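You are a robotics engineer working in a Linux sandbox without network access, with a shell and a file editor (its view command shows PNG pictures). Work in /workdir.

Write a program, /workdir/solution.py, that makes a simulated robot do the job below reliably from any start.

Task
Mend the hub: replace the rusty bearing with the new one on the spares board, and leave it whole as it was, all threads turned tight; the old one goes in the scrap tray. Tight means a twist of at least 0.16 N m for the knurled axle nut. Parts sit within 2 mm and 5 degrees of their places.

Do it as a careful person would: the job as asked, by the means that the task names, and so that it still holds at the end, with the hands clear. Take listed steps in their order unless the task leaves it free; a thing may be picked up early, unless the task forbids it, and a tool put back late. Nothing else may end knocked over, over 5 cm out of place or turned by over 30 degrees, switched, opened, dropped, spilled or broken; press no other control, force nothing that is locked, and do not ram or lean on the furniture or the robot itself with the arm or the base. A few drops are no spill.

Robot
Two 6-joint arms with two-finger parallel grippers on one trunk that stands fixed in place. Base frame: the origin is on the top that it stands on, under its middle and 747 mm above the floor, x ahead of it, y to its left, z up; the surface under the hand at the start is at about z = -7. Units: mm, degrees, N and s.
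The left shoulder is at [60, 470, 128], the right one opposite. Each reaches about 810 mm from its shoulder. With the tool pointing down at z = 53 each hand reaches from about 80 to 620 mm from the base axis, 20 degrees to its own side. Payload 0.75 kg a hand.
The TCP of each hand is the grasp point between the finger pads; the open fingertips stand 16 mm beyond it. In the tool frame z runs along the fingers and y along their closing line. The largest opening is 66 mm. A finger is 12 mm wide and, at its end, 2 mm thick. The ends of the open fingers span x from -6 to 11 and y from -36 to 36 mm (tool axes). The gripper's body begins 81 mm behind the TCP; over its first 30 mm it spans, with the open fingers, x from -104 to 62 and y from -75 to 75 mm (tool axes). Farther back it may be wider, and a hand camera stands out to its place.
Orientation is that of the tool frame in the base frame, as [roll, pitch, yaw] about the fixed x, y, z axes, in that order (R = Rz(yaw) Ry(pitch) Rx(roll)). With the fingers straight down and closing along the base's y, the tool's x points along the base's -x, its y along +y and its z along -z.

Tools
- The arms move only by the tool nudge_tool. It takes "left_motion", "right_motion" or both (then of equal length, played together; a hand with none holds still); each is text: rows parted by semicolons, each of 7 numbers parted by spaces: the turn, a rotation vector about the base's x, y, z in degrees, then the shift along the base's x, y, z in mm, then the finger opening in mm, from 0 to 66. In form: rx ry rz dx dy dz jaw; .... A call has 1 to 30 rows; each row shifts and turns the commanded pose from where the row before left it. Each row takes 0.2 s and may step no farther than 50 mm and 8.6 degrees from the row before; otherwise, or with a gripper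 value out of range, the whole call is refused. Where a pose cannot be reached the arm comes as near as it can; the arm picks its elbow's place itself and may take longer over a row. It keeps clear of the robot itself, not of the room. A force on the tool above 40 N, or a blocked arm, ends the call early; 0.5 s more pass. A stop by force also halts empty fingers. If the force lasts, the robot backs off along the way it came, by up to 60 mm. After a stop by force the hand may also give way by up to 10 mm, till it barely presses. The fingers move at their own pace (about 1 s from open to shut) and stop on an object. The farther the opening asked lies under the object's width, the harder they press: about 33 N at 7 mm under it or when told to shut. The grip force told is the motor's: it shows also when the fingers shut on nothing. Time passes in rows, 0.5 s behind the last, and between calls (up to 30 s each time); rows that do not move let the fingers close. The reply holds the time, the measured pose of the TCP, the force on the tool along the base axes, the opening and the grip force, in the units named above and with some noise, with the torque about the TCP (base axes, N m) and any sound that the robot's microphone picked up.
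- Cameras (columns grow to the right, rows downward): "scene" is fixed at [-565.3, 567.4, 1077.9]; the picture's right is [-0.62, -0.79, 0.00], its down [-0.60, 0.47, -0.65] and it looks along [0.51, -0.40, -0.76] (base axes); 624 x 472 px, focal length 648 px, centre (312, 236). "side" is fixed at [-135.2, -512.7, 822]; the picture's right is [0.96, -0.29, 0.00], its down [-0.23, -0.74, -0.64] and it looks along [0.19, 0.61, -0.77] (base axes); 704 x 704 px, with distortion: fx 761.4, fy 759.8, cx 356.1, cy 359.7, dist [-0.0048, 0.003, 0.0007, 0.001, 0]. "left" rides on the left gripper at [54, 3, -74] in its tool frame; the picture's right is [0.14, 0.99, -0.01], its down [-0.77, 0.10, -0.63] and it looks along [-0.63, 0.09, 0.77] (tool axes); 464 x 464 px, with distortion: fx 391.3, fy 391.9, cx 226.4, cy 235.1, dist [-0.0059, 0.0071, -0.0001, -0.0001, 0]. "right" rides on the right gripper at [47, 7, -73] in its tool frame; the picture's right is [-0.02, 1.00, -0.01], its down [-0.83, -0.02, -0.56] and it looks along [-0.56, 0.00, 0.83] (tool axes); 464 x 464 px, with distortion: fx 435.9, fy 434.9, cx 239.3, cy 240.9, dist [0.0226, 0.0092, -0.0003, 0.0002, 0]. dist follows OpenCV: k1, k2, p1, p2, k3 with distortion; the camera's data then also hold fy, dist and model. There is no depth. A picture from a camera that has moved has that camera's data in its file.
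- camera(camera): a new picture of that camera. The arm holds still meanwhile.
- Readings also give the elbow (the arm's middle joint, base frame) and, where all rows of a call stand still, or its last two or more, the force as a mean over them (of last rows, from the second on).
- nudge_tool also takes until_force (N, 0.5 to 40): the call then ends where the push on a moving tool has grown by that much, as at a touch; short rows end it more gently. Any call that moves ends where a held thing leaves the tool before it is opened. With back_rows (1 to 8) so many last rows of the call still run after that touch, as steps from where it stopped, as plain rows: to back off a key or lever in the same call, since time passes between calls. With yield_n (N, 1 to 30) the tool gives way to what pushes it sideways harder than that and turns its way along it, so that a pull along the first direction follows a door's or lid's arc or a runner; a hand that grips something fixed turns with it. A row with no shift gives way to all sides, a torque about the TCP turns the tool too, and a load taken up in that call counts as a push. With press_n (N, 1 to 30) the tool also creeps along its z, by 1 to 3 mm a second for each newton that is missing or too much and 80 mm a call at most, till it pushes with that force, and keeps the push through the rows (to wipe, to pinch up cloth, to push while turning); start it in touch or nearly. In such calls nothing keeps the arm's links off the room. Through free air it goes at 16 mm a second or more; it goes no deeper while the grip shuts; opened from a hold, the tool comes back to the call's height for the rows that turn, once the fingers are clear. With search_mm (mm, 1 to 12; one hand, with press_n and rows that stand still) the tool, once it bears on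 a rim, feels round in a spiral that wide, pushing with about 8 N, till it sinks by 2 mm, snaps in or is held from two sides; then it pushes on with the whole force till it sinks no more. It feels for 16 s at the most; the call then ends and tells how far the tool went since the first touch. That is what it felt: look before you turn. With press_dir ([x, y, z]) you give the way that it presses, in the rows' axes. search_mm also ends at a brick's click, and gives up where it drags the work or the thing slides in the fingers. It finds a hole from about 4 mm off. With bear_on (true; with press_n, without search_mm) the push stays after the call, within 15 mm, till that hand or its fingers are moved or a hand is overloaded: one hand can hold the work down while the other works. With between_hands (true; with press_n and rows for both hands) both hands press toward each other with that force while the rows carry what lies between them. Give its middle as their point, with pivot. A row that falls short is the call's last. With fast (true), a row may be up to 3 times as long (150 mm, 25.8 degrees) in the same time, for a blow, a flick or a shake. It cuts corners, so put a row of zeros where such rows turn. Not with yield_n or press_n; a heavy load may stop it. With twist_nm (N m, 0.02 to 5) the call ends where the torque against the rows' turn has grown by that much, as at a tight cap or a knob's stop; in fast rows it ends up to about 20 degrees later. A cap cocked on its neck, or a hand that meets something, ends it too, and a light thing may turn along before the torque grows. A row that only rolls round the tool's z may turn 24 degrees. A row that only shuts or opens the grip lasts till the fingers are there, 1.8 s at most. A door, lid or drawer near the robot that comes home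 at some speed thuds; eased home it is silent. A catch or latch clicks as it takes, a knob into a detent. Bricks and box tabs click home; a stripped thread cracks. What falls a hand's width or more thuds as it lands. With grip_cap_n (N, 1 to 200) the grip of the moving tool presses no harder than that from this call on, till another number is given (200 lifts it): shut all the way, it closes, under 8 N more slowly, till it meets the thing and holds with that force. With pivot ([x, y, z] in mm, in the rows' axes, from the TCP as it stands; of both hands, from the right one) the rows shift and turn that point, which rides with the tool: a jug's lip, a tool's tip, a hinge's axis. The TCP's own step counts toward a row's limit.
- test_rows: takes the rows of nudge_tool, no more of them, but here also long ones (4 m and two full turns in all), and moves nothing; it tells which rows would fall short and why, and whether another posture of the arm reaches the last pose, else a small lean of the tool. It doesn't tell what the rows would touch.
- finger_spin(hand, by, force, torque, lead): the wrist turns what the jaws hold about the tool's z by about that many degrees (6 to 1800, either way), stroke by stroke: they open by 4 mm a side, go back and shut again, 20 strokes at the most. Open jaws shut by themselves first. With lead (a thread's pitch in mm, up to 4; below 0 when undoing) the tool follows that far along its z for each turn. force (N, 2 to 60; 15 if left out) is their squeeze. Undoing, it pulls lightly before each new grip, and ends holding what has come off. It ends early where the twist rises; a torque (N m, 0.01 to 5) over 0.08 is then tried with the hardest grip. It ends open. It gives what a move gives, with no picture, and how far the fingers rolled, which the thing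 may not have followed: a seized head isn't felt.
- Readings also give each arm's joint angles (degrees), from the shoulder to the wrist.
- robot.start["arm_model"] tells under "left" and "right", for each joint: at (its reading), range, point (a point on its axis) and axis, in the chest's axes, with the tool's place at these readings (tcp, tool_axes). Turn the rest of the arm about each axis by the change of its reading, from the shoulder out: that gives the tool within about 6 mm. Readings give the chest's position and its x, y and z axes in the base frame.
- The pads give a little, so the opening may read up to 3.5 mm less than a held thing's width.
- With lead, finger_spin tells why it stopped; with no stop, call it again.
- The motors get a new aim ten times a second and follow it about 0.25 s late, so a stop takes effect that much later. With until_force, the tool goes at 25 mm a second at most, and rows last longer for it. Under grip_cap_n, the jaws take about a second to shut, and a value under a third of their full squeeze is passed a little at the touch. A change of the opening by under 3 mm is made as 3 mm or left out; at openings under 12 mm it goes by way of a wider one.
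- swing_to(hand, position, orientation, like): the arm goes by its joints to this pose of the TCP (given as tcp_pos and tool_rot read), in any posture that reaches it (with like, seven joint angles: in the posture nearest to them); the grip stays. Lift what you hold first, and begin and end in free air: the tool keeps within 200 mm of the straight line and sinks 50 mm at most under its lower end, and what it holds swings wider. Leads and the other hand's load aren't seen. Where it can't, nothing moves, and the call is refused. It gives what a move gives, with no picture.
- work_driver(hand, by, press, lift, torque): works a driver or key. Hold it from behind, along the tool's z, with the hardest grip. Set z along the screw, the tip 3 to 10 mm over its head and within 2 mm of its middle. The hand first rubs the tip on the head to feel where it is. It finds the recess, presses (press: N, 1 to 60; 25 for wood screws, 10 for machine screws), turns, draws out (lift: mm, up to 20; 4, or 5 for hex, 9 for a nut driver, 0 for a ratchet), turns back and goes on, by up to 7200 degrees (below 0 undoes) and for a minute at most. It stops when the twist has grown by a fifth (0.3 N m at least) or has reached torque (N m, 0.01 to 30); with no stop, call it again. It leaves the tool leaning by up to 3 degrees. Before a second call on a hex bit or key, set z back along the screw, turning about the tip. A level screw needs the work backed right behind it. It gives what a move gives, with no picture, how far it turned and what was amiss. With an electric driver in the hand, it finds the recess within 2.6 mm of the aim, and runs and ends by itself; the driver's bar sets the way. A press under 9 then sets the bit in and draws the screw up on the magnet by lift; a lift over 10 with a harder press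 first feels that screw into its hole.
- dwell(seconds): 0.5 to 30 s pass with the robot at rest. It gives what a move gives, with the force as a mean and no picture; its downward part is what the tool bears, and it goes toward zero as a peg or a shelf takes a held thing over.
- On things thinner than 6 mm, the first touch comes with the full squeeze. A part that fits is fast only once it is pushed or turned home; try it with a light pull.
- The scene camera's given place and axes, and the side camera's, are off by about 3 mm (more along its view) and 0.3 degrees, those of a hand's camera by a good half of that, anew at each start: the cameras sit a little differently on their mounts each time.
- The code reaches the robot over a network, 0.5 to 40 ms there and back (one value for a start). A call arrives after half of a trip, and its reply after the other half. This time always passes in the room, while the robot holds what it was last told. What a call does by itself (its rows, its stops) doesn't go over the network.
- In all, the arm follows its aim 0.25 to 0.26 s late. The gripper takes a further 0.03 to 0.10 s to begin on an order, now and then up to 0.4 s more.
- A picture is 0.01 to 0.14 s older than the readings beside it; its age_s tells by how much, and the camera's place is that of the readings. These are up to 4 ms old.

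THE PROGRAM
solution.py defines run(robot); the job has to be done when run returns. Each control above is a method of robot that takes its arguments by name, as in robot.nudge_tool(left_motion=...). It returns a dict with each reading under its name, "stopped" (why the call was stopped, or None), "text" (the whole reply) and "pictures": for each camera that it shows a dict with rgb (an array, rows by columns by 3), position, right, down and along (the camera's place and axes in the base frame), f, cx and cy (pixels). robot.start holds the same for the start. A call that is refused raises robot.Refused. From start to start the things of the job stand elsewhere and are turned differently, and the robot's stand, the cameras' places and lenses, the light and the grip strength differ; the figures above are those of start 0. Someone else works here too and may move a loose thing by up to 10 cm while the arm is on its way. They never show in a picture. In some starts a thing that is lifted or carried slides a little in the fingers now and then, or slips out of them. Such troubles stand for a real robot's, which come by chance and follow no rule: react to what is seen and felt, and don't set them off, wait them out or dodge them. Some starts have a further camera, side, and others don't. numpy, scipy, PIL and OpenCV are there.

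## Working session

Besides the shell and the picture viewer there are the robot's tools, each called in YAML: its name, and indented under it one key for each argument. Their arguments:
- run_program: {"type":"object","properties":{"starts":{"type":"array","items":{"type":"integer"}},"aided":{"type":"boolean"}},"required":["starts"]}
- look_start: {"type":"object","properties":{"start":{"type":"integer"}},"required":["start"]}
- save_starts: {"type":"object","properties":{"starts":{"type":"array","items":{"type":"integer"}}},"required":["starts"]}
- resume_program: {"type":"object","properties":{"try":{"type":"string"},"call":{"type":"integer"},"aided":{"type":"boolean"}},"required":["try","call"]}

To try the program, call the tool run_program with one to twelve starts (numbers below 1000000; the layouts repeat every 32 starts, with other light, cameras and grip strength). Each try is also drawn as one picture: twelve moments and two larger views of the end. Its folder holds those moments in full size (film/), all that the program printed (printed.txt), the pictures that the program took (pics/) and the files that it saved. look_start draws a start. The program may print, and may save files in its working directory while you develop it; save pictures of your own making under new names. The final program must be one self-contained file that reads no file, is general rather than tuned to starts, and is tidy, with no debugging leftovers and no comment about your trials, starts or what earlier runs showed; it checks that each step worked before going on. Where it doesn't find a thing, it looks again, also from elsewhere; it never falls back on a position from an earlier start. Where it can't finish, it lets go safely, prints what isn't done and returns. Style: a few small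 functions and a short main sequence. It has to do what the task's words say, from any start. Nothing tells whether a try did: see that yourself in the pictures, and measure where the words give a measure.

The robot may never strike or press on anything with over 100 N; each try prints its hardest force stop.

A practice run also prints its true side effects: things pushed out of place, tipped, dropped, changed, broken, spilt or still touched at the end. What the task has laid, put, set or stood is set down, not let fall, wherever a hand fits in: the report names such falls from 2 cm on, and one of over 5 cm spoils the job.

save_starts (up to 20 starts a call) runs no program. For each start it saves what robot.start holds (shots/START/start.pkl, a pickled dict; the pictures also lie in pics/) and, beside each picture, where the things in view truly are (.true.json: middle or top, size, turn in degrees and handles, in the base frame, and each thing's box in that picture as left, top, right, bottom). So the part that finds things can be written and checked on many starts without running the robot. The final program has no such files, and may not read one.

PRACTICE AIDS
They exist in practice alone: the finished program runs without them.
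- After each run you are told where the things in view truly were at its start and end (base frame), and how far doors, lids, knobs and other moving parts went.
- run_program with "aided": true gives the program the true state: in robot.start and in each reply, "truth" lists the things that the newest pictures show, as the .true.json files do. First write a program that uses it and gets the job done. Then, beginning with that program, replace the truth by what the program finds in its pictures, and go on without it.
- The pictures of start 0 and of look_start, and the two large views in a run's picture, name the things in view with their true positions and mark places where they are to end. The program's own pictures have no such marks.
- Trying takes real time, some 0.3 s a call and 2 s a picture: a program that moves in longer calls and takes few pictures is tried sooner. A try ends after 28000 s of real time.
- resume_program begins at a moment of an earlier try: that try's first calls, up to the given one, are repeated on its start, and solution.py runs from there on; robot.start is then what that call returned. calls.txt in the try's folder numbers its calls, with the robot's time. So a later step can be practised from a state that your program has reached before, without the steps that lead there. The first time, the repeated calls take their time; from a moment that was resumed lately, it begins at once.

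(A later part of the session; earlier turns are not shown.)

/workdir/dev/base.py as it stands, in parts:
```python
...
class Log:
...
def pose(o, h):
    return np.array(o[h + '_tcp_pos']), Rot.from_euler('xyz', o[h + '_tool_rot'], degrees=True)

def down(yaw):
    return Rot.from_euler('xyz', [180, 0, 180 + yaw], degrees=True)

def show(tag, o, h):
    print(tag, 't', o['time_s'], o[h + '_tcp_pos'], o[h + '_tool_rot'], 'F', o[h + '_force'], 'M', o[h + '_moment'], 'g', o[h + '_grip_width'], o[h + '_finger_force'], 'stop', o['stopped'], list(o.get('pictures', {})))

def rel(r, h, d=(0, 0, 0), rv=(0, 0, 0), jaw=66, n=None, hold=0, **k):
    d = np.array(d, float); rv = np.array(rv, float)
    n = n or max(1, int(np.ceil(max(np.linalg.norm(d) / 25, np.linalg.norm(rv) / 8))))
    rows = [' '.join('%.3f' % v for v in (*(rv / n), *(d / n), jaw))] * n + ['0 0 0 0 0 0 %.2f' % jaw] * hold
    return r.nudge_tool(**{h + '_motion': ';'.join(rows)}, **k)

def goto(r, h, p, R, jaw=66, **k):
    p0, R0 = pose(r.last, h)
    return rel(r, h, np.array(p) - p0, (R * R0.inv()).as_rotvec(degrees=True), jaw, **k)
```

run_program:
  starts: [0]
  aided: true

```text
start 0: the program ran to its end; ended at 39 s after 57 calls; force stops 0; side effects: none; picture: runs/003_start0/film.png
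truly, at the start (base frame, mm): axle stand middle [124.0, -10.0, 66.0], turned -114.0 degrees; bearing middle [26.0, -232.0, 6.0], turned -92.0 degrees; hub shell middle [124.0, -10.0, 78.0], turned -114.0 degrees; bearing middle [124.0, -10.0, 110.0], turned -114.0 degrees; dust cap middle [124.0, -10.0, 122.0], turned -114.0 degrees; knurled axle nut middle [124.0, -10.0, 138.0], turned 176.0 degrees; scrap tray top [31.0, 247.0, -4.0], turned 138.0 degrees; hub leaflet middle [358.0, -44.0, 125.0], turned -74.0 degrees; orange t-shirt middle [358.0, 458.0, 25.0], its own corners (two of the hem, then the upper outer ends) [[348.0, 544.0, -6.0], [362.0, 466.0, -6.0], [257.0, 415.0, -6.0], [435.0, 511.0, -6.0]], the middle of its top edge [325.0, 370.0, -5.0], 21% lying open; scrap tray middle [31.0, 247.0, 3.0], turned -42.0 degrees; spares board middle [49.0, -253.0, -3.0], turned -74.0 degrees
truly, at the end (base frame, mm): axle stand middle [124.0, -10.0, 66.0], turned -114.0 degrees; bearing middle [26.0, -232.0, 6.0], turned -92.0 degrees; hub shell middle [124.0, -10.0, 78.0], turned -114.0 degrees; bearing middle [124.0, -10.0, 110.0], turned -114.0 degrees; dust cap middle [124.0, -10.0, 122.0], turned -114.0 degrees; knurled axle nut middle [124.0, -10.0, 138.0], turned 176.0 degrees; scrap tray top [31.0, 247.0, -4.0], turned 138.0 degrees; hub leaflet middle [358.0, -44.0, 125.0], turned -74.0 degrees; scrap tray middle [31.0, 247.0, 3.0], turned -42.0 degrees; spares board middle [49.0, -253.0, -3.0], turned -74.0 degrees; orange t-shirt middle [358.0, 458.0, 25.0], its own corners (two of the hem, then the upper outer ends) [[348.0, 544.0, -6.0], [362.0, 466.0, -6.0], [257.0, 415.0, -6.0], [435.0, 511.0, -6.0]], the middle of its top edge [325.0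, 370.0, -5.0], 21% lying open
M [0.26, 0.07, 0.03] g 65.9 0.0 stop None []
step[ 0. -1.  0.] t 24.4 [125.0, -4.8, 184.7] [-179.6, 0.7, -179.8] F [-0.8, -3.5, -0.4] M [-0.04, 0.14, 0.02] g 65.9 0.1 stop None []
step[ 0. -1.  0.] t 25.1 [125.0, -5.0, 184.3] [-179.6, 0.7, -179.8] F [1.4, 8.3, 4.3] M [-0.23, 0.18, 0.01] g 65.9 0.1 stop None []
step[ 0. -1.  0.] t 25.8 [125.0, -5.3, 184.2] [-179.6, 0.7, -179.8] F [1.0, 8.3, 5.1] M [-0.15, 0.15, 0.02] g 65.9 0.0 stop None []
step[ 0. -1.  0.] t 26.6 [125.1, -6.2, 181.3] [-179.2, 0.7, -179.8] F [2.2, 12.7, 4.0] M [-0.25, 0.14, -0.03] g 65.9 0.1 stop None []
step[ 0. -1.  0.] t 27.3 [125.1, -6.2, 181.1] [-179.2, 0.7, -179.8] F [0.6, 12.8, 3.8] M [-0.22, 0.15, 0.03] g 65.9 0.1 stop None []
step[0. 0. 1.] t 28.1 [124.8, -7.2, 179.7] [-179.0, 0.6, -179.8] F [2.3, 12.0, 2.7] M [-0.1, 0.14, 0.02] g 65.9 0.1 stop None []
step[0. 0. 1.] t 28.9 [124.8, -7.2, 179.7] [-179.0, 0.6, -179.8] F [1.3, 4.9, -1.6] M [0.31, 0.08, 0.03] g 65.9 0.0 stop None []
step[0. 0. 1.] t 29.6 [124.7, -7.8, 179.7] [-178.8, 0.6, -179.8] F [0.8, 1.9, -3.9] M [0.27, 0.08, 0.04] g 65.9 0.0 stop None []
step[0. 0. 1.] t 30.3 [124.8, -8.6, 179.8] [-178.6, 0.6, -179.8] F [-1.1, -2.8, -6.3] M [0.26, 0.06, 0.03] g 65.9 0.0 stop None []
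step[0. 0. 1.] t 31.3 [124.9, -8.3, 181.7] [-178.7, 0.6, -179.8] F [-0.6, 1.0, -3.9] M [0.14, 0.05, 0.01] g 65.9 0.0 stop None []
step[ 0.  0. -1.] t 32.0 [124.9, -8.3, 181.7] [-178.7, 0.6, -179.8] F [1.3, 8.3, 1.2] M [-0.19, 0.16, -0.03] g 65.9 0.2 stop None []
step[ 0.  0. -1.] t 32.7 [124.9, -8.0, 181.7] [-178.8, 0.6, -179.8] F [1.6, 7.0, 1.7] M [-0.25, 0.13, 0.01] g 65.9 0.0 stop None []
step[ 0.  0. -1.] t 33.5 [124.8, -7.3, 181.7] [-178.9, 0.6, -179.8] F [2.1, 8.4, 2.0] M [-0.25, 0.17, -0.03] g 65.9 0.0 stop None []
step[ 0.  0. -1.] t 34.3 [125.1, -6.8, 181.0] [-179.1, 0.6, -179.8] F [1.9, 14.1, 4.5] M [-0.24, 0.14, 0.01] g 65.9 0.0 stop None []
step[ 0.  0. -1.] t 35.0 [125.1, -6.5, 180.9] [-179.2, 0.6, -179.8] F [2.0, 13.3, 4.2] M [-0.25, 0.14, 0.01] g 65.9 0.0 stop None []
jaw t 36.1 [125.0, -6.5, 178.4] [-179.2, 0.6, -179.8] F [1.5, 16.1, 4.0] M [-0.28, -0.05, -0.02] g 40.0 0.2 stop None []
jaw t 37.1 [125.0, -6.7, 177.9] [-179.1, 0.6, -179.8] F [1.5, 16.4, 4.2] M [-0.28, -0.03, -0.01] g 30.1 0.0 stop None []
jaw t 38.1 [124.9, -6.7, 177.9] [-179.1, 0.6, -179.8] F [0.7, 8.9, -1.1] M [0.02, -0.06, 0.0] g 19.8 0.1 stop None []
jaw t 39.2 [124.9, -6.7, 177.9] [-179.1, 0.6, -179.8] F [1.6, 9.6, 0.2] M [0.04, -0.13, 0.0] g 0.0 26.1 stop None []
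```

```bash
cd /workdir; ls -R runs/003_start0 | head -80; cut -c1-400 runs/003_start0/printed.txt | head -90; head -20 runs/003_start0/calls.txt | cut -c1-200
```

```text
runs/003_start0:
calls.txt
film
film.png
log.pkl
pics
printed.txt
solution.py

runs/003_start0/film:
00_0s.png
01_5s.png
02_11s.png
03_11s.png
04_16s.png
05_21s.png
06_27s.png
07_32s.png
08_37s.png
09_37s.png
10_39s.png
11_39s.png

runs/003_start0/pics:
000_left.json
000_left.png
000_right.json
000_right.png
000_scene.json
000_scene.png
000_side.json
000_side.png
002_right.json
002_right.png
008_right.json
008_right.png
010_right.json
010_right.png
012_right.json
012_right.png
014_right.json
014_right.png
017_right.json
017_right.png
019_right.json
019_right.png
055_right.json
055_right.png
058_right.json
058_right.png
060_right.json
060_right.png
062_right.json
062_right.png
063_side.json
063_side.png
064_scene.json
064_scene.png
['Refused', 'start']
s t 0.0 [282.3, -60.0, 268.4] [-179.1, -0.5, -179.7] F [-0.8, -4.1, -2.6] M [0.03, -0.06, 0.0] g 65.9 0.2 stop None ['scene', 'right', 'left', 'side']
a t 2.1 [123.0, -12.5, 272.3] [180.0, 0.4, 180.0] F [-2.3, -17.8, -8.2] M [-0.17, 0.13, 0.04] g 65.9 0.0 stop None []
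time_s: 2.1
left_tcp_pos: [273.0, 225.9, 313.2]
left_tool_rot: [179.3, -0.5, 179.9]
left_force: [1.8, -1.9, 3.1]
left_moment: [-0.01, 0.17, -0.03]
left_grip_width: 65.9
left_finger_force: 0.1
left_joint angles: [48.9, -4.0, 0.0, 78.3, -0.1, 106.7, 48.8]
left_elbow: [85.0, 441.0, 431.1]
right_tcp_pos: [123.0, -12.5, 272.3]
right_tool_rot: [180.0, 0.4, 180.0]
right_force: [-2.3, -17.8, -8.2]
right_moment: [-0.17, 0.13, 0.04]
right_grip_width: 65.9
right_finger_force: 0.0
right_joint angles: [82.3, 24.2, 0.0, 47.4, -0.4, 108.4, 82.1]
right_elbow: [83.9, -294.1, 377.0]
right joints allow a turn about the tool's z of: [90.0, -250.0]
chest position: [-0.1, -0.0, 128.0]
chest axes: [[1.0, 0.0, 0.0], [0.0, 1.0, 0.0], [0.0, 0.0, 1.0]]
dict_keys(['stopped', 'text', 'time_s', 'left_tcp_pos', 'left_tool_rot', 'left_force', 'left_moment', 'left_grip_width', 'left_finger_force', 'left_joint angles', 'left_elbow', 'right_tcp_pos', 'right_tool_rot', 'right_force', 'right_moment', 'right_grip_width', 'right_finger_force', 'right_joint angles', 'right_elbow', "right joints allow a turn about the tool's z of", 'chest position', 'chest ax
taken
[{'name': 'axle stand', 'centre': [124.0, -10.0, 66.0], 'size': [119.0, 89.0, 147.0], 'yaw': -114.0, 'tilt': 0, 'foot_top_z': [-7.0, 139.0]}, {'name': 'bearing', 'centre': [26.0, -232.0, 6.0], 'size': [32.0, 31.0, 10.0], 'yaw': -92.0, 'tilt': 0, 'foot_top_z': [1.0, 11.0]}, {'name': 'hub shell', 'centre': [124.0, -10.0, 78.0], 'size': [55.0, 55.0, 63.0], 'yaw': -114.0, 'tilt': 0, 'foot_top_z': [46.
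zero t 2.8 [123.3, -11.1, 271.8] [180.0, 0.4, 180.0] F [-1.8, -18.8, -9.8] M [0.14, -0.02, -0.06] g 65.9 0.2 stop None []
zero t 3.5 [123.3, -11.1, 271.8] [180.0, 0.4, 180.0] F [-2.5, -18.9, -9.8] M [0.13, -0.03, 0.0] g 65.9 0.0 stop None []
zero t 4.3 [123.3, -11.1, 271.8] [180.0, 0.4, 180.0] F [-3.4, -18.0, -9.8] M [0.14, -0.01, -0.03] g 65.9 0.0 stop None []
z230 t 5.2 [123.7, -7.3, 221.9] [-179.1, 0.1, -180.0] F [1.9, 21.6, 6.4] M [-0.23, -0.08, -0.06] g 65.9 0.0 stop None []
z190 t 6.2 [123.3, -10.9, 190.0] [-179.7, -0.1, 179.9] F [1.7, 20.1, 3.4] M [-0.22, -0.12, -0.03] g 65.9 0.1 stop None []
z170 t 6.9 [124.3, -10.7, 170.6] [179.8, -0.2, 179.9] F [2.0, 18.0, 2.6] M [-0.22, -0.09, 0.0] g 65.9 0.1 stop None []
yaw-40 t 8.5 [124.9, -12.6, 185.6] [179.6, 1.2, 140.3] F [0.6, 4.6, 0.1] M [-0.21, 0.13, 0.03] g 65.9 0.1 stop None []
yaw40 t 11.1 [122.5, -11.0, 191.7] [179.0, -1.7, -140.2] F [-2.5, -15.2, -5.4] M [0.22, -0.14, -0.01] g 65.9 0.0 stop None []
yaw0 t 12.6 [125.8, -8.0, 187.5] [179.7, 0.7, -179.8] F [0.9, 4.2, 4.7] M [-0.21, 0.17, 0.01] g 65.9 0.1 stop None []
step[1. 0. 0.] t 13.4 [125.9, -8.1, 187.3] [179.8, 0.8, -179.8] F [0.1, -1.1, 1.6] M [0.18, 0.1, 0.0] g 65.9 0.1 stop None []
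step[1. 0. 0.] t 14.1 [125.5, -8.7, 186.1] [-179.9, 0.7, -179.8] F [-2.3, -12.2, -2.8] M [0.25, 0.09, -0.04] g 65.9 0.2 stop None []
step[1. 0. 0.] t 14.8 [125.6, -8.7, 186.0] [-179.9, 0.7, -179.8] F [-1.7, -6.9, -3.2] M [0.2, 0.06, 0.0] g 65.9 0.0 stop None []
step[1. 0. 0.] t 15.6 [127.2, -8.8, 186.0] [-179.9, 0.7, -179.8] F [-0.8, -8.7, -3.2] M [0.24, 0.08, 0.0] g 65.9 0.2 stop None []
step[1. 0. 0.] t 16.3 [127.6, -8.8, 185.7] [-179.8, 0.7, -179.8] F [-2.3, -13.1, -4.4] M [0.29, 0.09, -0.01] g 65.9 0.3 stop None []
step[-1.  0.  0.] t 17.1 [127.6, -8.9, 185.7] [-179.8, 0.7, -179.8] F [-1.0, -8.8, -3.4] M [0.1, 0.12, -0.02] g 65.9 0.1 stop None []
step[-1.  0.  0.] t 17.8 [127.6, -8.9, 185.7] [-179.8, 0.7, -179.8] F [-0.5, -6.1, -0.4] M [0.05, 0.12, 0.06] g 65.9 0.0 stop None []
step[-1.  0.  0.] t 18.5 [127.6, -8.9, 185.7] [-179.8, 0.7, -179.8] F [-0.2, -6.1, -0.3] M [0.05, 0.08, 0.02] g 65.9 0.0 stop None []
step[-1.  0.  0.] t 19.2 [126.7, -8.8, 185.7] [-179.8, 0.7, -179.8] F [0.1, -3.3, 0.9] M [0.02, 0.13, 0.01] g 65.9 0.0 stop None []
step[-1.  0.  0.] t 20.0 [125.4, -8.9, 185.8] [-179.8, 0.7, -179.8] F [-0.4, -2.7, 0.4] M [-0.02, 0.12, 0.0] g 65.9 0.0 stop None []
step[0. 1. 0.] t 20.7 [125.2, -8.9, 185.8] [-179.8, 0.7, -179.8] F [-2.4, -9.4, -3.0] M [0.16, 0.12, 0.0] g 65.9 0.1 stop None []
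step[0. 1. 0.] t 21.4 [125.2, -8.5, 184.8] [-179.7, 0.7, -179.8] F [-2.5, -15.8, -5.0] M [0.26, 0.07, 0.05] g 65.9 0.0 stop None []
step[0. 1. 0.] t 22.2 [125.5, -6.9, 184.9] [-179.7, 0.7, -179.8] F [-2.1, -15.6, -5.4] M [0.26, 0.1, 0.07] g 65.9 0.0 stop None []
step[0. 1. 0.] t 22.9 [125.0, -5.9, 184.9] [-179.7, 0.7, -179.8] F [-1.1, -15.8, -5.8] M [0.27, 0.08, 0.03] g 65.9 0.1 stop None []
step[0. 1. 0.] t 23.6 [125.0, -4.8, 184.8] [-179.6, 0.7, -179.8] F [-1.5, -15.8, -5.6] M [0.26, 0.07, 0.03] g 65.9 0.0 stop None []
step[ 0. -1.  0.] t 24.4 [125.0, -4.8, 184.7] [-179.6, 0.7, -179.8] F [-0.8, -3.5, -0.4] M [-0.04, 0.14, 0.02] g 65.9 0.1 stop None []
step[ 0. -1.  0.] t 25.1 [125.0, -5.0, 184.3] [-179.6, 0.7, -179.8] F [1.4, 8.3, 4.3] M [-0.23, 0.18, 0.01] g 65.9 0.1 stop None []
step[ 0. -1.  0.] t 25.8 [125.0, -5.3, 184.2] [-179.6, 0.7, -179.8] F [1.0, 8.3, 5.1] M [-0.15, 0.15, 0.02] g 65.9 0.0 stop None []
step[ 0. -1.  0.] t 26.6 [125.1, -6.2, 181.3] [-179.2, 0.7, -179.8] F [2.2, 12.7, 4.0] M [-0.25, 0.14, -0.03] g 65.9 0.1 stop None []
step[ 0. -1.  0.] t 27.3 [125.1, -6.2, 181.1] [-179.2, 0.7, -179.8] F [0.6, 12.8, 3.8] M [-0.22, 0.15, 0.03] g 65.9 0.1 stop None []
step[0. 0. 1.] t 28.1 [124.8, -7.2, 179.7] [-179.0, 0.6, -179.8] F [2.3, 12.0, 2.7] M [-0.1, 0.14, 0.02] g 65.9 0.1 stop None []
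step[0. 0. 1.] t 28.9 [124.8, -7.2, 179.7] [-179.0, 0.6, -179.8] F [1.3, 4.9, -1.6] M [0.31, 0.08, 0.03] g 65.9 0.0 stop None []
step[0. 0. 1.] t 29.6 [124.7, -7.8, 179.7] [-178.8, 0.6, -179.8] F [0.8, 1.9, -3.9] M [0.27, 0.08, 0.04] g 65.9 0.0 stop None []
step[0. 0. 1.] t 30.3 [124.8, -8.6, 179.8] [-178.6, 0.6, -179.8] F [-1.1, -2.8, -6.3] M [0.26, 0.06, 0.03] g 65.9 0.0 stop None []
step[0. 0. 1.] t 31.3 [124.9, -8.3, 181.7] [-178.7, 0.6, -179.8] F [-0.6, 1.0, -3.9] M [0.14, 0.05, 0.01] g 65.9 0.0 stop None []
step[ 0.  0. -1.] t 32.0 [124.9, -8.3, 181.7] [-178.7, 0.6, -179.8] F [1.3, 8.3, 1.2] M [-0.19, 0.16, -0.03] g 65.9 0.2 stop None []
step[ 0.  0. -1.] t 32.7 [124.9, -8.0, 181.7] [-178.8, 0.6, -179.8] F [1.6, 7.0, 1.7] M [-0.25, 0.13, 0.01] g 65.9 0.0 stop None []
step[ 0.  0. -1.] t 33.5 [124.8, -7.3, 181.7] [-178.9, 0.6, -179.8] F [2.1, 8.4, 2.0] M [-0.25, 0.17, -0.03] g 65.9 0.0 stop None []
step[ 0.  0. -1.] t 34.3 [125.1, -6.8, 181.0] [-179.1, 0.6, -179.8] F [1.9, 14.1, 4.5] M [-0.24, 0.14, 0.01] g 65.9 0.0 stop None []
step[ 0.  0. -1.] t 35.0 [125.1, -6.5, 180.9] [-179.2, 0.6, -179.8] F [2.0, 13.3, 4.2] M [-0.25, 0.14, 0.01] g 65.9 0.0 stop None []
jaw t 36.1 [125.0, -6.5, 178.4] [-179.2, 0.6, -179.8] F [1.5, 16.1, 4.0] M [-0.28, -0.05, -0.02] g 40.0 0.2 stop None []
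jaw t 37.1 [125.0, -6.7, 177.9] [-179.1, 0.6, -179.8] F [1.5, 16.4, 4.2] M [-0.28, -0.03, -0.01] g 30.1 0.0 stop None []
jaw t 38.1 [124.9, -6.7, 177.9] [-179.1, 0.6, -179.8] F [0.7, 8.9, -1.1] M [0.02, -0.06, 0.0] g 19.8 0.1 stop None []
jaw t 39.2 [124.9, -6.7, 177.9] [-179.1, 0.6, -179.8] F [1.6, 9.6, 0.2] M [0.04, -0.13, 0.0] g 0.0 26.1 stop None []
1 2.1 s nudge_tool
2 2.1 s camera
3 2.8 s nudge_tool
4 3.5 s nudge_tool
5 4.3 s nudge_tool
6 5.2 s nudge_tool
7 5.2 s camera
8 6.2 s nudge_tool
9 6.2 s camera
10 6.9 s nudge_tool
11 7.0 s camera
12 8.5 s nudge_tool
13 8.5 s camera
14 11.1 s nudge_tool
15 11.1 s camera
16 12.6 s nudge_tool
17 12.7 s camera
18 13.4 s nudge_tool
19 14.1 s nudge_tool
20 14.8 s nudge_tool
```

```bash
cd /workdir && cat > dev/mont.py <<'E'
import sys,cv2,numpy as np,glob
def mont(files,cols=4,size=464,out='/workdir/tmp/m.png',rot=True):
    ims=[]
    for f in files:
        im=cv2.imread(f) if isinstance(f,str) else f
        if rot and im.shape[:2]==(464,464): im=cv2.rotate(im,cv2.ROTATE_180)
        k=size/max(im.shape[:2]); im=cv2.resize(im,None,fx=k,fy=k,interpolation=cv2.INTER_AREA if k<1 else cv2.INTER_CUBIC)
        b=np.zeros((size,size,3),np.uint8); b[:im.shape[0],:im.shape[1]]=im[:size,:size]
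        if isinstance(f,str): cv2.putText(b,f.split('/')[-1][:-4],(4,16),0,0.5,(0,255,255),1)
        ims.append(b)
    while len(ims)%cols: ims.append(np.zeros_like(ims[0]))
    cv2.imwrite(out,np.vstack([np.hstack(ims[i:i+cols]) for i in range(0,len(ims),cols)]))
if __name__=='__main__':
    mont(sys.argv[3:],int(sys.argv[1]),int(sys.argv[2]))
E
python3 dev/mont.py 4 464 runs/003_start0/pics/*right.png
```

```text
(no output)
```

View /workdir/tmp/m.png

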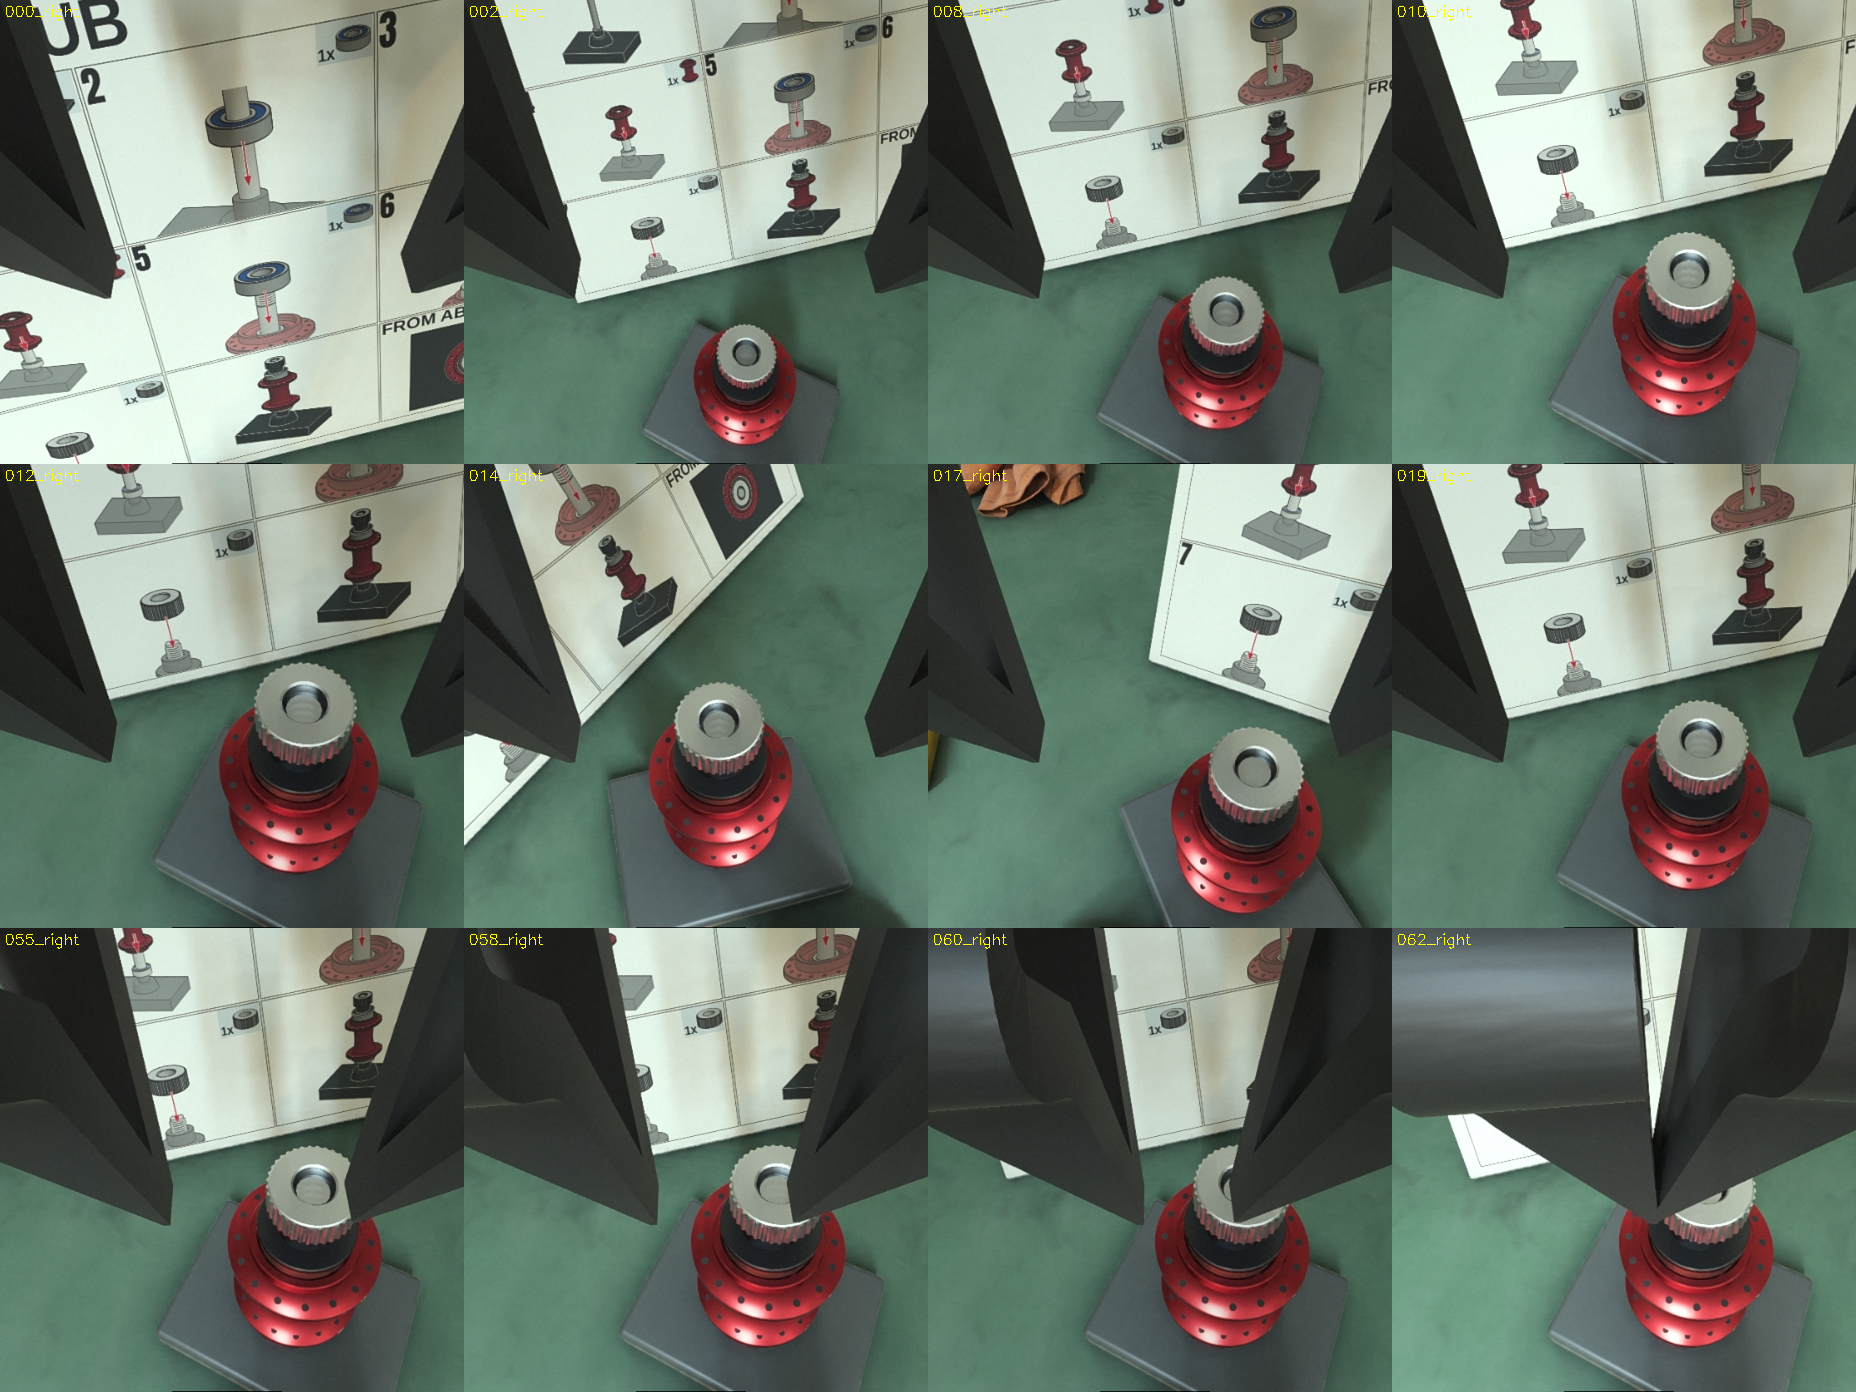

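```bash
cd /workdir && cat > dev/kin.py <<'E'
import numpy as np
from scipy.spatial.transform import Rotation as Rot
USED=[0,1,3,4,5,6]
class Chain:
    def __init__(s,start,h):
        m=start['arm_model'][h]; c=np.array(start['chest position'])
        s.q0=np.radians(np.array(m['at'])[USED]); s.pt=np.array(m['point'])[USED]+c
        s.ax=np.array(m['axis'])[USED]; s.ax/=np.linalg.norm(s.ax,axis=1)[:,None]
        s.tcp=np.array(m['tcp'])+c; s.R0=Rot.from_matrix(np.array(m['tool_axes']).T).as_matrix()
    def fk(s,q):
        R=np.eye(3); t=np.zeros(3); A=[];P=[]
        for a,p,d in zip(s.ax,s.pt,q-s.q0):
            A.append(R@a);P.append(R@p+t)
            Ri=Rot.from_rotvec(a*d).as_matrix()
            t=t+R@(p-Ri@p); R=R@Ri
        x=R@s.tcp+t; A=np.array(A);P=np.array(P)
        return x,R@s.R0,np.vstack([np.cross(A,x-P).T,A.T])
    def ik(s,p,R,q):
        q=np.array(q,float)
        for _ in range(30):
            x,Rx,J=s.fk(q)
            e=np.r_[p-x,Rot.from_matrix(R@Rx.T).as_rotvec()]
            d=np.linalg.solve(J,e); q+=d*min(1,0.3/max(1e-9,abs(d).max()))
            if abs(d).max()<1e-7: break
        return q
E
cat > tmp/a1.py <<'E'
import sys; sys.path.insert(0,'dev')
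from base import *; from kin import *
st=pickle.load(open('shots/0/start.pkl','rb')); L=pickle.load(open('runs/003_start0/log.pkl','rb'))
h='right'; C=Chain(st,h)
pc,Rc=pose(st,h)
for n,k,o in L:
    if n!='nudge_tool': continue
    for row in k[h+'_motion'].split(';'):
        v=np.array(row.split(),float); pc=pc+v[3:6]; Rc=Rot.from_rotvec(v[:3],degrees=True)*Rc
    q=np.radians(np.array(o[h+'_joint angles'])[USED]); p,R=pose(o,h)
    x,Rx,J=C.fk(q); q2=C.ik(p,R.as_matrix(),q); qc=C.ik(pc,Rc.as_matrix(),q)
    tau=J.T@np.r_[np.array(o[h+'_force'])/1000,o[h+'_moment']]
    print(o['time_s'],'fkerr',x-p,'q',np.degrees(q2),'cmd-q',np.degrees(qc-q2),'tau',tau)
E
python3 tmp/a1.py
```

```text
2.1 fkerr [ 0.11  0.08 -0.05] q [ 82.3   24.12  47.51  -0.37 108.31  82.14] cmd-q [-0.25  0.62 -0.54  0.42 -0.02 -0.12] tau [-0.03  1.38  4.41  0.1   3.77 -0.04]
2.8 fkerr [-0.04 -0.28  0.32] q [ 82.29  24.5   47.    -0.37 108.45  82.13] cmd-q [-0.24  0.24 -0.02  0.42 -0.16 -0.11] tau [-0.43  1.68  4.62 -0.15  3.63  0.06]
3.5 fkerr [-0.04 -0.28  0.32] q [ 82.29  24.5   47.    -0.37 108.45  82.13] cmd-q [-0.24  0.24 -0.02  0.42 -0.16 -0.11] tau [-0.05  1.66  4.65 -0.02  3.68  0.  ]
4.3 fkerr [-0.04 -0.28  0.32] q [ 82.29  24.5   47.    -0.37 108.45  82.13] cmd-q [-0.24  0.24 -0.02  0.42 -0.16 -0.11] tau [0.39 1.76 4.56 0.19 3.52 0.03]
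5.2 fkerr [ 0.26 -0.22 -0.03] q [82.23 23.23 58.85 -0.18 98.81 82.16] cmd-q [-0.41 -0.85  0.12  0.62 -0.09 -0.32] tau [ 0.44 -0.74 -5.1   0.09 -4.09  0.06]
6.2 fkerr [-0.05 -0.11  0.39] q [82.1  21.34 67.92  0.1  91.06 82.16] cmd-q [-0.47 -0.96  0.28  0.57 -0.45 -0.56] tau [ 0.46 -0.12 -4.75  0.07 -3.82  0.03]
6.9 fkerr [-0.53  0.08  0.48] q [81.9  21.13 71.95  0.27 86.76 81.95] cmd-q [-0.32 -0.73  0.05  0.35 -0.27 -0.55] tau [ 0.23 -0.22 -4.48 -0.01 -3.41 -0.  ]
8.5 fkerr [-0.57  0.07 -0.06] q [ 82.43  20.98  69.32  -1.19  89.97 122.08] cmd-q [-0.39 -0.38 -0.39  0.87 -0.48 -0.3 ] tau [ 0.05  0.45 -0.74  0.1  -0.7  -0.04]
11.1 fkerr [-0.72 -0.23 -0.19] q [81.41 21.53 67.32  1.91 91.79 41.64] cmd-q [ 0.04  0.91 -1.12 -0.5   0.26 -0.08] tau [ 0.2   1.28  4.35 -0.09  2.82  0.  ]
12.6 fkerr [-0.52 -0.24 -0.29] q [82.14 21.5  68.15 -0.61 89.96 81.9 ] cmd-q [-0.13  0.95 -0.7   0.3   0.51 -0.03] tau [-0.13 -1.71 -2.03  0.07 -0.63 -0.01]
13.4 fkerr [-0.28 -0.19 -0.08] q [82.18 21.55 68.11 -0.72 90.03 81.93] cmd-q [-0.28  0.94 -0.72  0.41  0.45 -0.18] tau [-0.12 -0.97 -0.43  0.07  0.05  0.  ]
14.1 fkerr [ 0.04 -0.18  0.3 ] q [82.19 21.64 68.19 -0.66 90.17 81.95] cmd-q [-0.42  0.87 -0.84  0.35  0.33 -0.32] tau [0.22 0.34 3.07 0.25 2.24 0.04]
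14.8 fkerr [-0.06 -0.18  0.4 ] q [82.18 21.64 68.21 -0.66 90.15 81.94] cmd-q [-0.52  0.9  -0.91  0.35  0.37 -0.43] tau [0.33 0.89 2.17 0.24 1.22 0.  ]
15.6 fkerr [-0.03 -0.21 -0.41] q [81.98 21.67 68.17 -0.66 90.17 81.74] cmd-q [-0.45  0.91 -0.92  0.35  0.37 -0.35] tau [-0.22  0.76  2.47  0.04  1.52  0.  ]
16.3 fkerr [-0.39  0.13  0.41] q [81.94 21.76 68.08 -0.68 90.26 81.7 ] cmd-q [-0.53  0.85 -0.89  0.37  0.3  -0.43] tau [0.17 1.   3.69 0.23 2.38 0.01]
17.1 fkerr [-0.43 -0.11 -0.11] q [81.94 21.74 68.12 -0.68 90.24 81.7 ] cmd-q [-0.4   0.84 -0.87  0.37  0.29 -0.31] tau [-0.15  0.99  2.7   0.09  1.69  0.02]
17.8 fkerr [-0.43 -0.11 -0.11] q [81.94 21.74 68.12 -0.68 90.24 81.7 ] cmd-q [-0.28  0.81 -0.82  0.37  0.28 -0.19] tau [-0.12 -0.2   1.3   0.06  1.19 -0.06]
18.5 fkerr [-0.43 -0.11 -0.11] q [81.94 21.74 68.12 -0.68 90.24 81.7 ] cmd-q [-0.16  0.77 -0.77  0.37  0.26 -0.07] tau [-0.3  -0.25  1.26 -0.04  1.17 -0.02]
19.2 fkerr [-0.34 -0.09 -0.11] q [82.05 21.73 68.13 -0.68 90.24 81.81] cmd-q [-0.15  0.75 -0.73  0.37  0.24 -0.06] tau [-0.26 -0.61  0.38  0.02  0.65 -0.01]
20.0 fkerr [ 0.16  0.12 -0.21] q [82.21 21.67 68.2  -0.68 90.23 81.97] cmd-q [-0.19  0.78 -0.76  0.37  0.24 -0.09] tau [ 0.01 -0.31  0.46  0.12  0.58 -0.  ]
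20.7 fkerr [ 0.36  0.12 -0.21] q [82.23 21.67 68.21 -0.68 90.23 81.99] cmd-q [-0.2   1.01 -1.12  0.37  0.37 -0.1 ] tau [0.49 0.7  2.68 0.37 1.78 0.  ]
21.4 fkerr [-0.39  0.28  0.5 ] q [82.24 21.83 68.15 -0.69 90.22 82.  ] cmd-q [-0.19  1.07 -1.4   0.38  0.5  -0.1 ] tau [ 0.18  1.17  4.44  0.19  2.94 -0.05]
22.2 fkerr [-0.5   0.1   0.28] q [82.23 22.2  67.56 -0.69 90.45 81.99] cmd-q [-0.17  0.93 -1.17  0.38  0.4  -0.07] tau [ 0.03  1.38  4.49  0.15  2.89 -0.07]
22.9 fkerr [ 0.12 -0.02  0.21] q [82.31 22.4  67.23 -0.69 90.57 82.07] cmd-q [-0.23  0.95 -1.2   0.38  0.42 -0.13] tau [-0.49  1.56  4.6  -0.08  2.9  -0.03]
23.6 fkerr [ 0.25 -0.15 -0.06] q [82.34 22.73 66.74 -0.71 90.83 82.09] cmd-q [-0.23  0.85 -1.07  0.4   0.28 -0.14] tau [-0.3   1.48  4.55 -0.01  2.91 -0.03]
24.4 fkerr [ 0.25 -0.15 -0.48] q [82.34 22.73 66.76 -0.71 90.81 82.09] cmd-q [-0.25  0.62 -0.73  0.4   0.17 -0.15] tau [ 0.16  0.05  0.88  0.2   0.77 -0.02]
25.1 fkerr [ 0.21 -0.29 -0.6 ] q [82.33 22.68 66.91 -0.71 90.71 82.09] cmd-q [-0.26  0.44 -0.52  0.4   0.14 -0.17] tau [-0.1  -1.3  -2.7   0.08 -1.42 -0.01]
25.8 fkerr [ 0.21  0.01 -0.5 ] q [82.33 22.61 67.04 -0.71 90.65 82.08] cmd-q [-0.27  0.28 -0.29  0.4   0.07 -0.18] tau [ 0.1  -1.76 -3.01  0.14 -1.49 -0.02]
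26.6 fkerr [-0.03 -0.12 -0.21] q [82.32 22.73 67.42 -0.76 90.55 82.09] cmd-q [-0.29 -0.05 -0.32  0.45  0.04 -0.2 ] tau [-0.22 -0.92 -3.51 -0.   -2.3   0.02]
27.3 fkerr [-0.03 -0.12 -0.01] q [82.32 22.73 67.46 -0.76 90.52 82.09] cmd-q [-0.3  -0.28 -0.01  0.45 -0.05 -0.21] tau [ 0.59 -0.86 -3.46  0.33 -2.3  -0.04]
28.1 fkerr [ 0.17  0.18 -0.17] q [82.31 22.66 67.82 -0.69 90.42 82.08] cmd-q [-0.29 -0.21 -0.57  0.38  0.24 -0.21] tau [-0.26 -0.52 -3.15 -0.02 -2.31 -0.02]
28.9 fkerr [ 0.17  0.18 -0.17] q [82.31 22.66 67.82 -0.69 90.42 82.08] cmd-q [-0.29 -0.21 -0.76  0.38  0.43 -0.21] tau [-0.25  0.71 -0.84 -0.   -1.31 -0.03]
29.6 fkerr [ 0.18  0.09 -0.16] q [82.33 22.68 67.8  -0.72 90.63 82.09] cmd-q [-0.31 -0.23 -0.93  0.41  0.41 -0.22] tau [-0.21  1.67  0.5   0.02 -0.67 -0.04]
30.3 fkerr [-0.06 -0.15 -0.23] q [82.31 22.66 67.81 -0.74 90.83 82.08] cmd-q [-0.29 -0.21 -1.14  0.43  0.4  -0.21] tau [ 0.36  2.53  2.2   0.25  0.3  -0.03]
31.3 fkerr [-0.07  0.25 -0.06] q [82.3  22.65 67.47 -0.73 91.09 82.06] cmd-q [-0.28 -0.19 -0.99  0.42  0.34 -0.19] tau [ 0.35  1.74  0.84  0.22 -0.33 -0.01]
32.0 fkerr [-0.07  0.25 -0.06] q [82.3  22.65 67.47 -0.73 91.09 82.06] cmd-q [-0.28 -0.2  -0.79  0.42  0.14 -0.19] tau [-0.09  0.1  -1.83  0.09 -1.46  0.02]
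32.7 fkerr [-0.02  0.3  -0.06] q [82.3  22.64 67.48 -0.72 90.99 82.06] cmd-q [-0.28 -0.19 -0.61  0.41  0.06 -0.19] tau [-0.27 -0.14 -1.67 -0.04 -1.16 -0.02]
33.5 fkerr [ 0.13 -0.06 -0.07] q [82.32 22.72 67.36 -0.7  90.93 82.08] cmd-q [-0.3  -0.27 -0.3   0.39 -0.08 -0.21] tau [-0.46 -0.2  -2.05 -0.06 -1.44  0.02]
34.3 fkerr [-0.13 -0.21 -0.42] q [82.28 22.68 67.55 -0.68 90.58 82.04] cmd-q [-0.26 -0.23 -0.29  0.37  0.08 -0.17] tau [ 0.05 -1.1  -3.94  0.1  -2.57 -0.02]
35.0 fkerr [-0.08 -0.17 -0.33] q [82.28 22.67 67.58 -0.66 90.46 82.04] cmd-q [-0.26 -0.22 -0.13  0.35  0.01 -0.17] tau [-0.05 -0.99 -3.69  0.05 -2.41 -0.02]
36.1 fkerr [ 0.02 -0.19 -0.44] q [82.29 22.67 68.06 -0.66 89.98 82.06] cmd-q [-0.27 -0.22 -0.61  0.35  0.48 -0.18] tau [ 0.33 -0.79 -4.21  0.04 -2.94  0.02]
37.1 fkerr [-0.03 -0.35 -0.46] q [82.29 22.71 68.1  -0.68 90.01 82.06] cmd-q [-0.27 -0.26 -0.65  0.37  0.46 -0.19] tau [ 0.36 -0.88 -4.34  0.06 -3.    0.01]
38.1 fkerr [ 0.07 -0.35 -0.46] q [82.3  22.7  68.1  -0.68 90.   82.07] cmd-q [-0.28 -0.26 -0.66  0.37  0.46 -0.2 ] tau [ 0.26  0.93 -1.52  0.05 -1.81  0.  ]
39.2 fkerr [ 0.07 -0.35 -0.46] q [82.3  22.7  68.1  -0.68 90.   82.07] cmd-q [-0.28 -0.26 -0.66  0.37  0.46 -0.2 ] tau [-0.12  0.33 -2.1  -0.18 -2.    0.  ]
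```

```bash
cd /workdir && cat > dev/e2.py <<'E'
def run(robot):
    r = Log(robot); h = 'right'
    hub = np.array([124., -10, 100])
    goto(r, h, [124, -100, 290], down(60))
    def view(yaw, pitch, dist, z=100):
        R = Rot.from_euler('z', yaw, degrees=True) * Rot.from_euler('y', -pitch, degrees=True) * down(0)
        cam = np.array([47, 7, -73.]); al = np.array([-0.42, 0, 0.9])
        p = np.array([124., -10, z]) - R.apply(cam + al * dist)
        show('v', goto(r, h, p, R, hold=2), h); r.camera(camera=h)
    view(80, 20, 260); view(80, 40, 240, 80); view(80, 60, 220, 80); view(80, 60, 160, 100); view(80, 65, 140, 125); view(80, 55, 150, 50); view(80, 30, 170, 100)
    view(80, 0, 200)
    for yaw in (80, 40, 0, -40, -70, 0):
        show('yaw%d' % yaw, goto(r, h, [124, -14, 185], down(yaw), hold=2), h); r.camera(camera=h)
    for z in (280, 240, 200, 175, 200, 240):
        show('z%d' % z, goto(r, h, [124, -14, z], down(0), hold=2), h); r.camera(camera=h)
    for d in ([20, 0, 0], [-20, 0, 0], [-20, 0, 0], [20, 0, 0], [0, 20, 0], [0, -20, 0], [0, -20, 0], [0, 20, 0], [0, 0, -20], [0, 0, -20], [0, 0, 20], [0, 0, 20]):
        show('d%s' % d, rel(r, h, d), h)
        for i in range(2): show('   zero', rel(r, h), h)
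        show('   dwell', r.dwell(seconds=2), h)
        r.camera(camera=h)
E
cat dev/base.py dev/e2.py > solution.py
```

```text
(no output)
```

run_program:
  starts: [0]
  aided: true

```text
start 0: the program ran to its end; ended at 91 s after 101 calls; force stops 0; side effects: none; picture: runs/004_start0/film.png
truly, at the start (base frame, mm): axle stand middle [124.0, -10.0, 66.0], turned -114.0 degrees; bearing middle [26.0, -232.0, 6.0], turned -92.0 degrees; hub shell middle [124.0, -10.0, 78.0], turned -114.0 degrees; bearing middle [124.0, -10.0, 110.0], turned -114.0 degrees; dust cap middle [124.0, -10.0, 122.0], turned -114.0 degrees; knurled axle nut middle [124.0, -10.0, 138.0], turned 176.0 degrees; scrap tray top [31.0, 247.0, -4.0], turned 138.0 degrees; hub leaflet middle [358.0, -44.0, 125.0], turned -74.0 degrees; orange t-shirt middle [358.0, 458.0, 25.0], its own corners (two of the hem, then the upper outer ends) [[348.0, 544.0, -6.0], [362.0, 466.0, -6.0], [257.0, 415.0, -6.0], [435.0, 511.0, -6.0]], the middle of its top edge [325.0, 370.0, -5.0], 21% lying open; scrap tray middle [31.0, 247.0, 3.0], turned -42.0 degrees; spares board middle [49.0, -253.0, -3.0], turned -74.0 degrees
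truly, at the end (base frame, mm): axle stand middle [124.0, -10.0, 66.0], turned -114.0 degrees; bearing middle [26.0, -232.0, 6.0], turned -92.0 degrees; hub shell middle [124.0, -10.0, 78.0], turned -114.0 degrees; bearing middle [124.0, -10.0, 110.0], turned -114.0 degrees; dust cap middle [124.0, -10.0, 122.0], turned -114.0 degrees; knurled axle nut middle [124.0, -10.0, 138.0], turned 176.0 degrees; scrap tray top [31.0, 247.0, -4.0], turned 138.0 degrees; hub leaflet middle [358.0, -44.0, 125.0], turned -74.0 degrees; spares board middle [49.0, -253.0, -3.0], turned -74.0 degrees; scrap tray middle [31.0, 247.0, 3.0], turned -42.0 degrees; orange t-shirt middle [358.0, 458.0, 25.0], its own corners (two of the hem, then the upper outer ends) [[348.0, 544.0, -6.0], [362.0, 466.0, -6.0], [257.0, 415.0, -6.0], [435.0, 511.0, -6.0]], the middle of its top edge [325.0, 370.0, -5.0], 21% lying open
, -14.7, 241.1] [179.7, -0.3, -179.9] F [-2.0, -15.1, -8.1] M [0.22, 0.01, 0.05] g 65.9 0.0 stop None []
   zero t 68.3 [125.6, -13.9, 241.5] [179.7, -0.3, -179.9] F [-2.1, -17.2, -8.7] M [0.25, 0.03, 0.06] g 65.9 0.0 stop None []
   zero t 69.0 [125.6, -13.9, 241.5] [179.7, -0.3, -179.9] F [-2.3, -16.8, -7.5] M [0.28, -0.02, 0.01] g 65.9 0.0 stop None []
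   dwell t 71.6 [125.6, -13.9, 241.5] [179.7, -0.3, -179.9] F [-1.8, -16.8, -8.5] M [0.29, 0.02, 0.02] g 65.9 0.0 stop None []
d[0, 0, -20] t 72.3 [126.2, -11.9, 221.2] [179.8, -0.3, -179.9] F [1.1, 8.9, 5.4] M [-0.2, 0.12, 0.0] g 65.9 0.1 stop None []
   zero t 73.1 [126.2, -11.9, 220.8] [179.8, -0.3, -179.9] F [2.1, 10.1, 5.1] M [-0.26, 0.08, 0.01] g 65.9 0.0 stop None []
   zero t 73.8 [126.2, -11.9, 220.8] [179.8, -0.3, -179.9] F [1.1, 9.7, 5.1] M [-0.25, 0.1, 0.03] g 65.9 0.0 stop None []
   dwell t 76.3 [126.2, -11.9, 220.8] [179.8, -0.3, -179.9] F [1.1, 10.4, 5.3] M [-0.25, 0.15, -0.01] g 65.9 0.1 stop None []
d[0, 0, -20] t 77.1 [126.1, -12.1, 197.2] [-179.7, -0.4, -180.0] F [2.6, 14.5, 4.5] M [-0.2, 0.09, 0.0] g 65.9 0.1 stop None []
   zero t 77.8 [126.0, -12.2, 196.2] [-179.7, -0.4, -180.0] F [3.1, 15.1, 4.2] M [-0.24, 0.1, 0.01] g 65.9 0.0 stop None []
   zero t 78.6 [126.0, -12.2, 196.2] [-179.7, -0.4, -180.0] F [2.0, 15.6, 5.1] M [-0.26, 0.13, 0.04] g 65.9 0.0 stop None []
   dwell t 81.1 [126.0, -12.2, 196.2] [-179.7, -0.4, -180.0] F [2.5, 15.5, 4.2] M [-0.26, 0.1, 0.03] g 65.9 0.1 stop None []
d[0, 0, 20] t 81.8 [125.6, -13.2, 214.8] [-179.6, -0.4, -179.9] F [-0.2, -6.3, -6.7] M [0.24, 0.03, 0.02] g 65.9 0.0 stop None []
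   zero t 82.6 [125.5, -13.3, 215.3] [-179.6, -0.4, -179.9] F [0.1, -6.0, -7.0] M [0.3, 0.02, 0.01] g 65.9 0.0 stop None []
   zero t 83.3 [125.5, -13.3, 215.3] [-179.6, -0.4, -179.9] F [-0.4, -6.3, -6.1] M [0.32, 0.05, 0.02] g 65.9 0.0 stop None []
   dwell t 85.8 [125.5, -13.3, 215.3] [-179.6, -0.4, -179.9] F [0.5, -6.6, -6.4] M [0.25, 0.04, 0.04] g 65.9 0.1 stop None []
d[0, 0, 20] t 86.6 [125.4, -14.2, 240.0] [179.8, -0.3, -179.9] F [-1.6, -13.4, -6.4] M [0.24, 0.01, 0.03] g 65.9 0.1 stop None []
   zero t 87.3 [125.3, -14.0, 242.1] [179.7, -0.3, -179.9] F [-2.1, -17.1, -7.4] M [0.27, 0.03, 0.01] g 65.9 0.0 stop None []
   zero t 88.1 [125.3, -14.0, 242.1] [179.7, -0.3, -179.9] F [-1.7, -16.8, -8.6] M [0.28, 0.04, 0.03] g 65.9 0.0 stop None []
   dwell t 90.6 [125.3, -14.0, 242.1] [179.7, -0.3, -179.9] F [-2.2, -15.8, -8.2] M [0.28, 0.04, 0.05] g 65.9 0.1 stop None []
```

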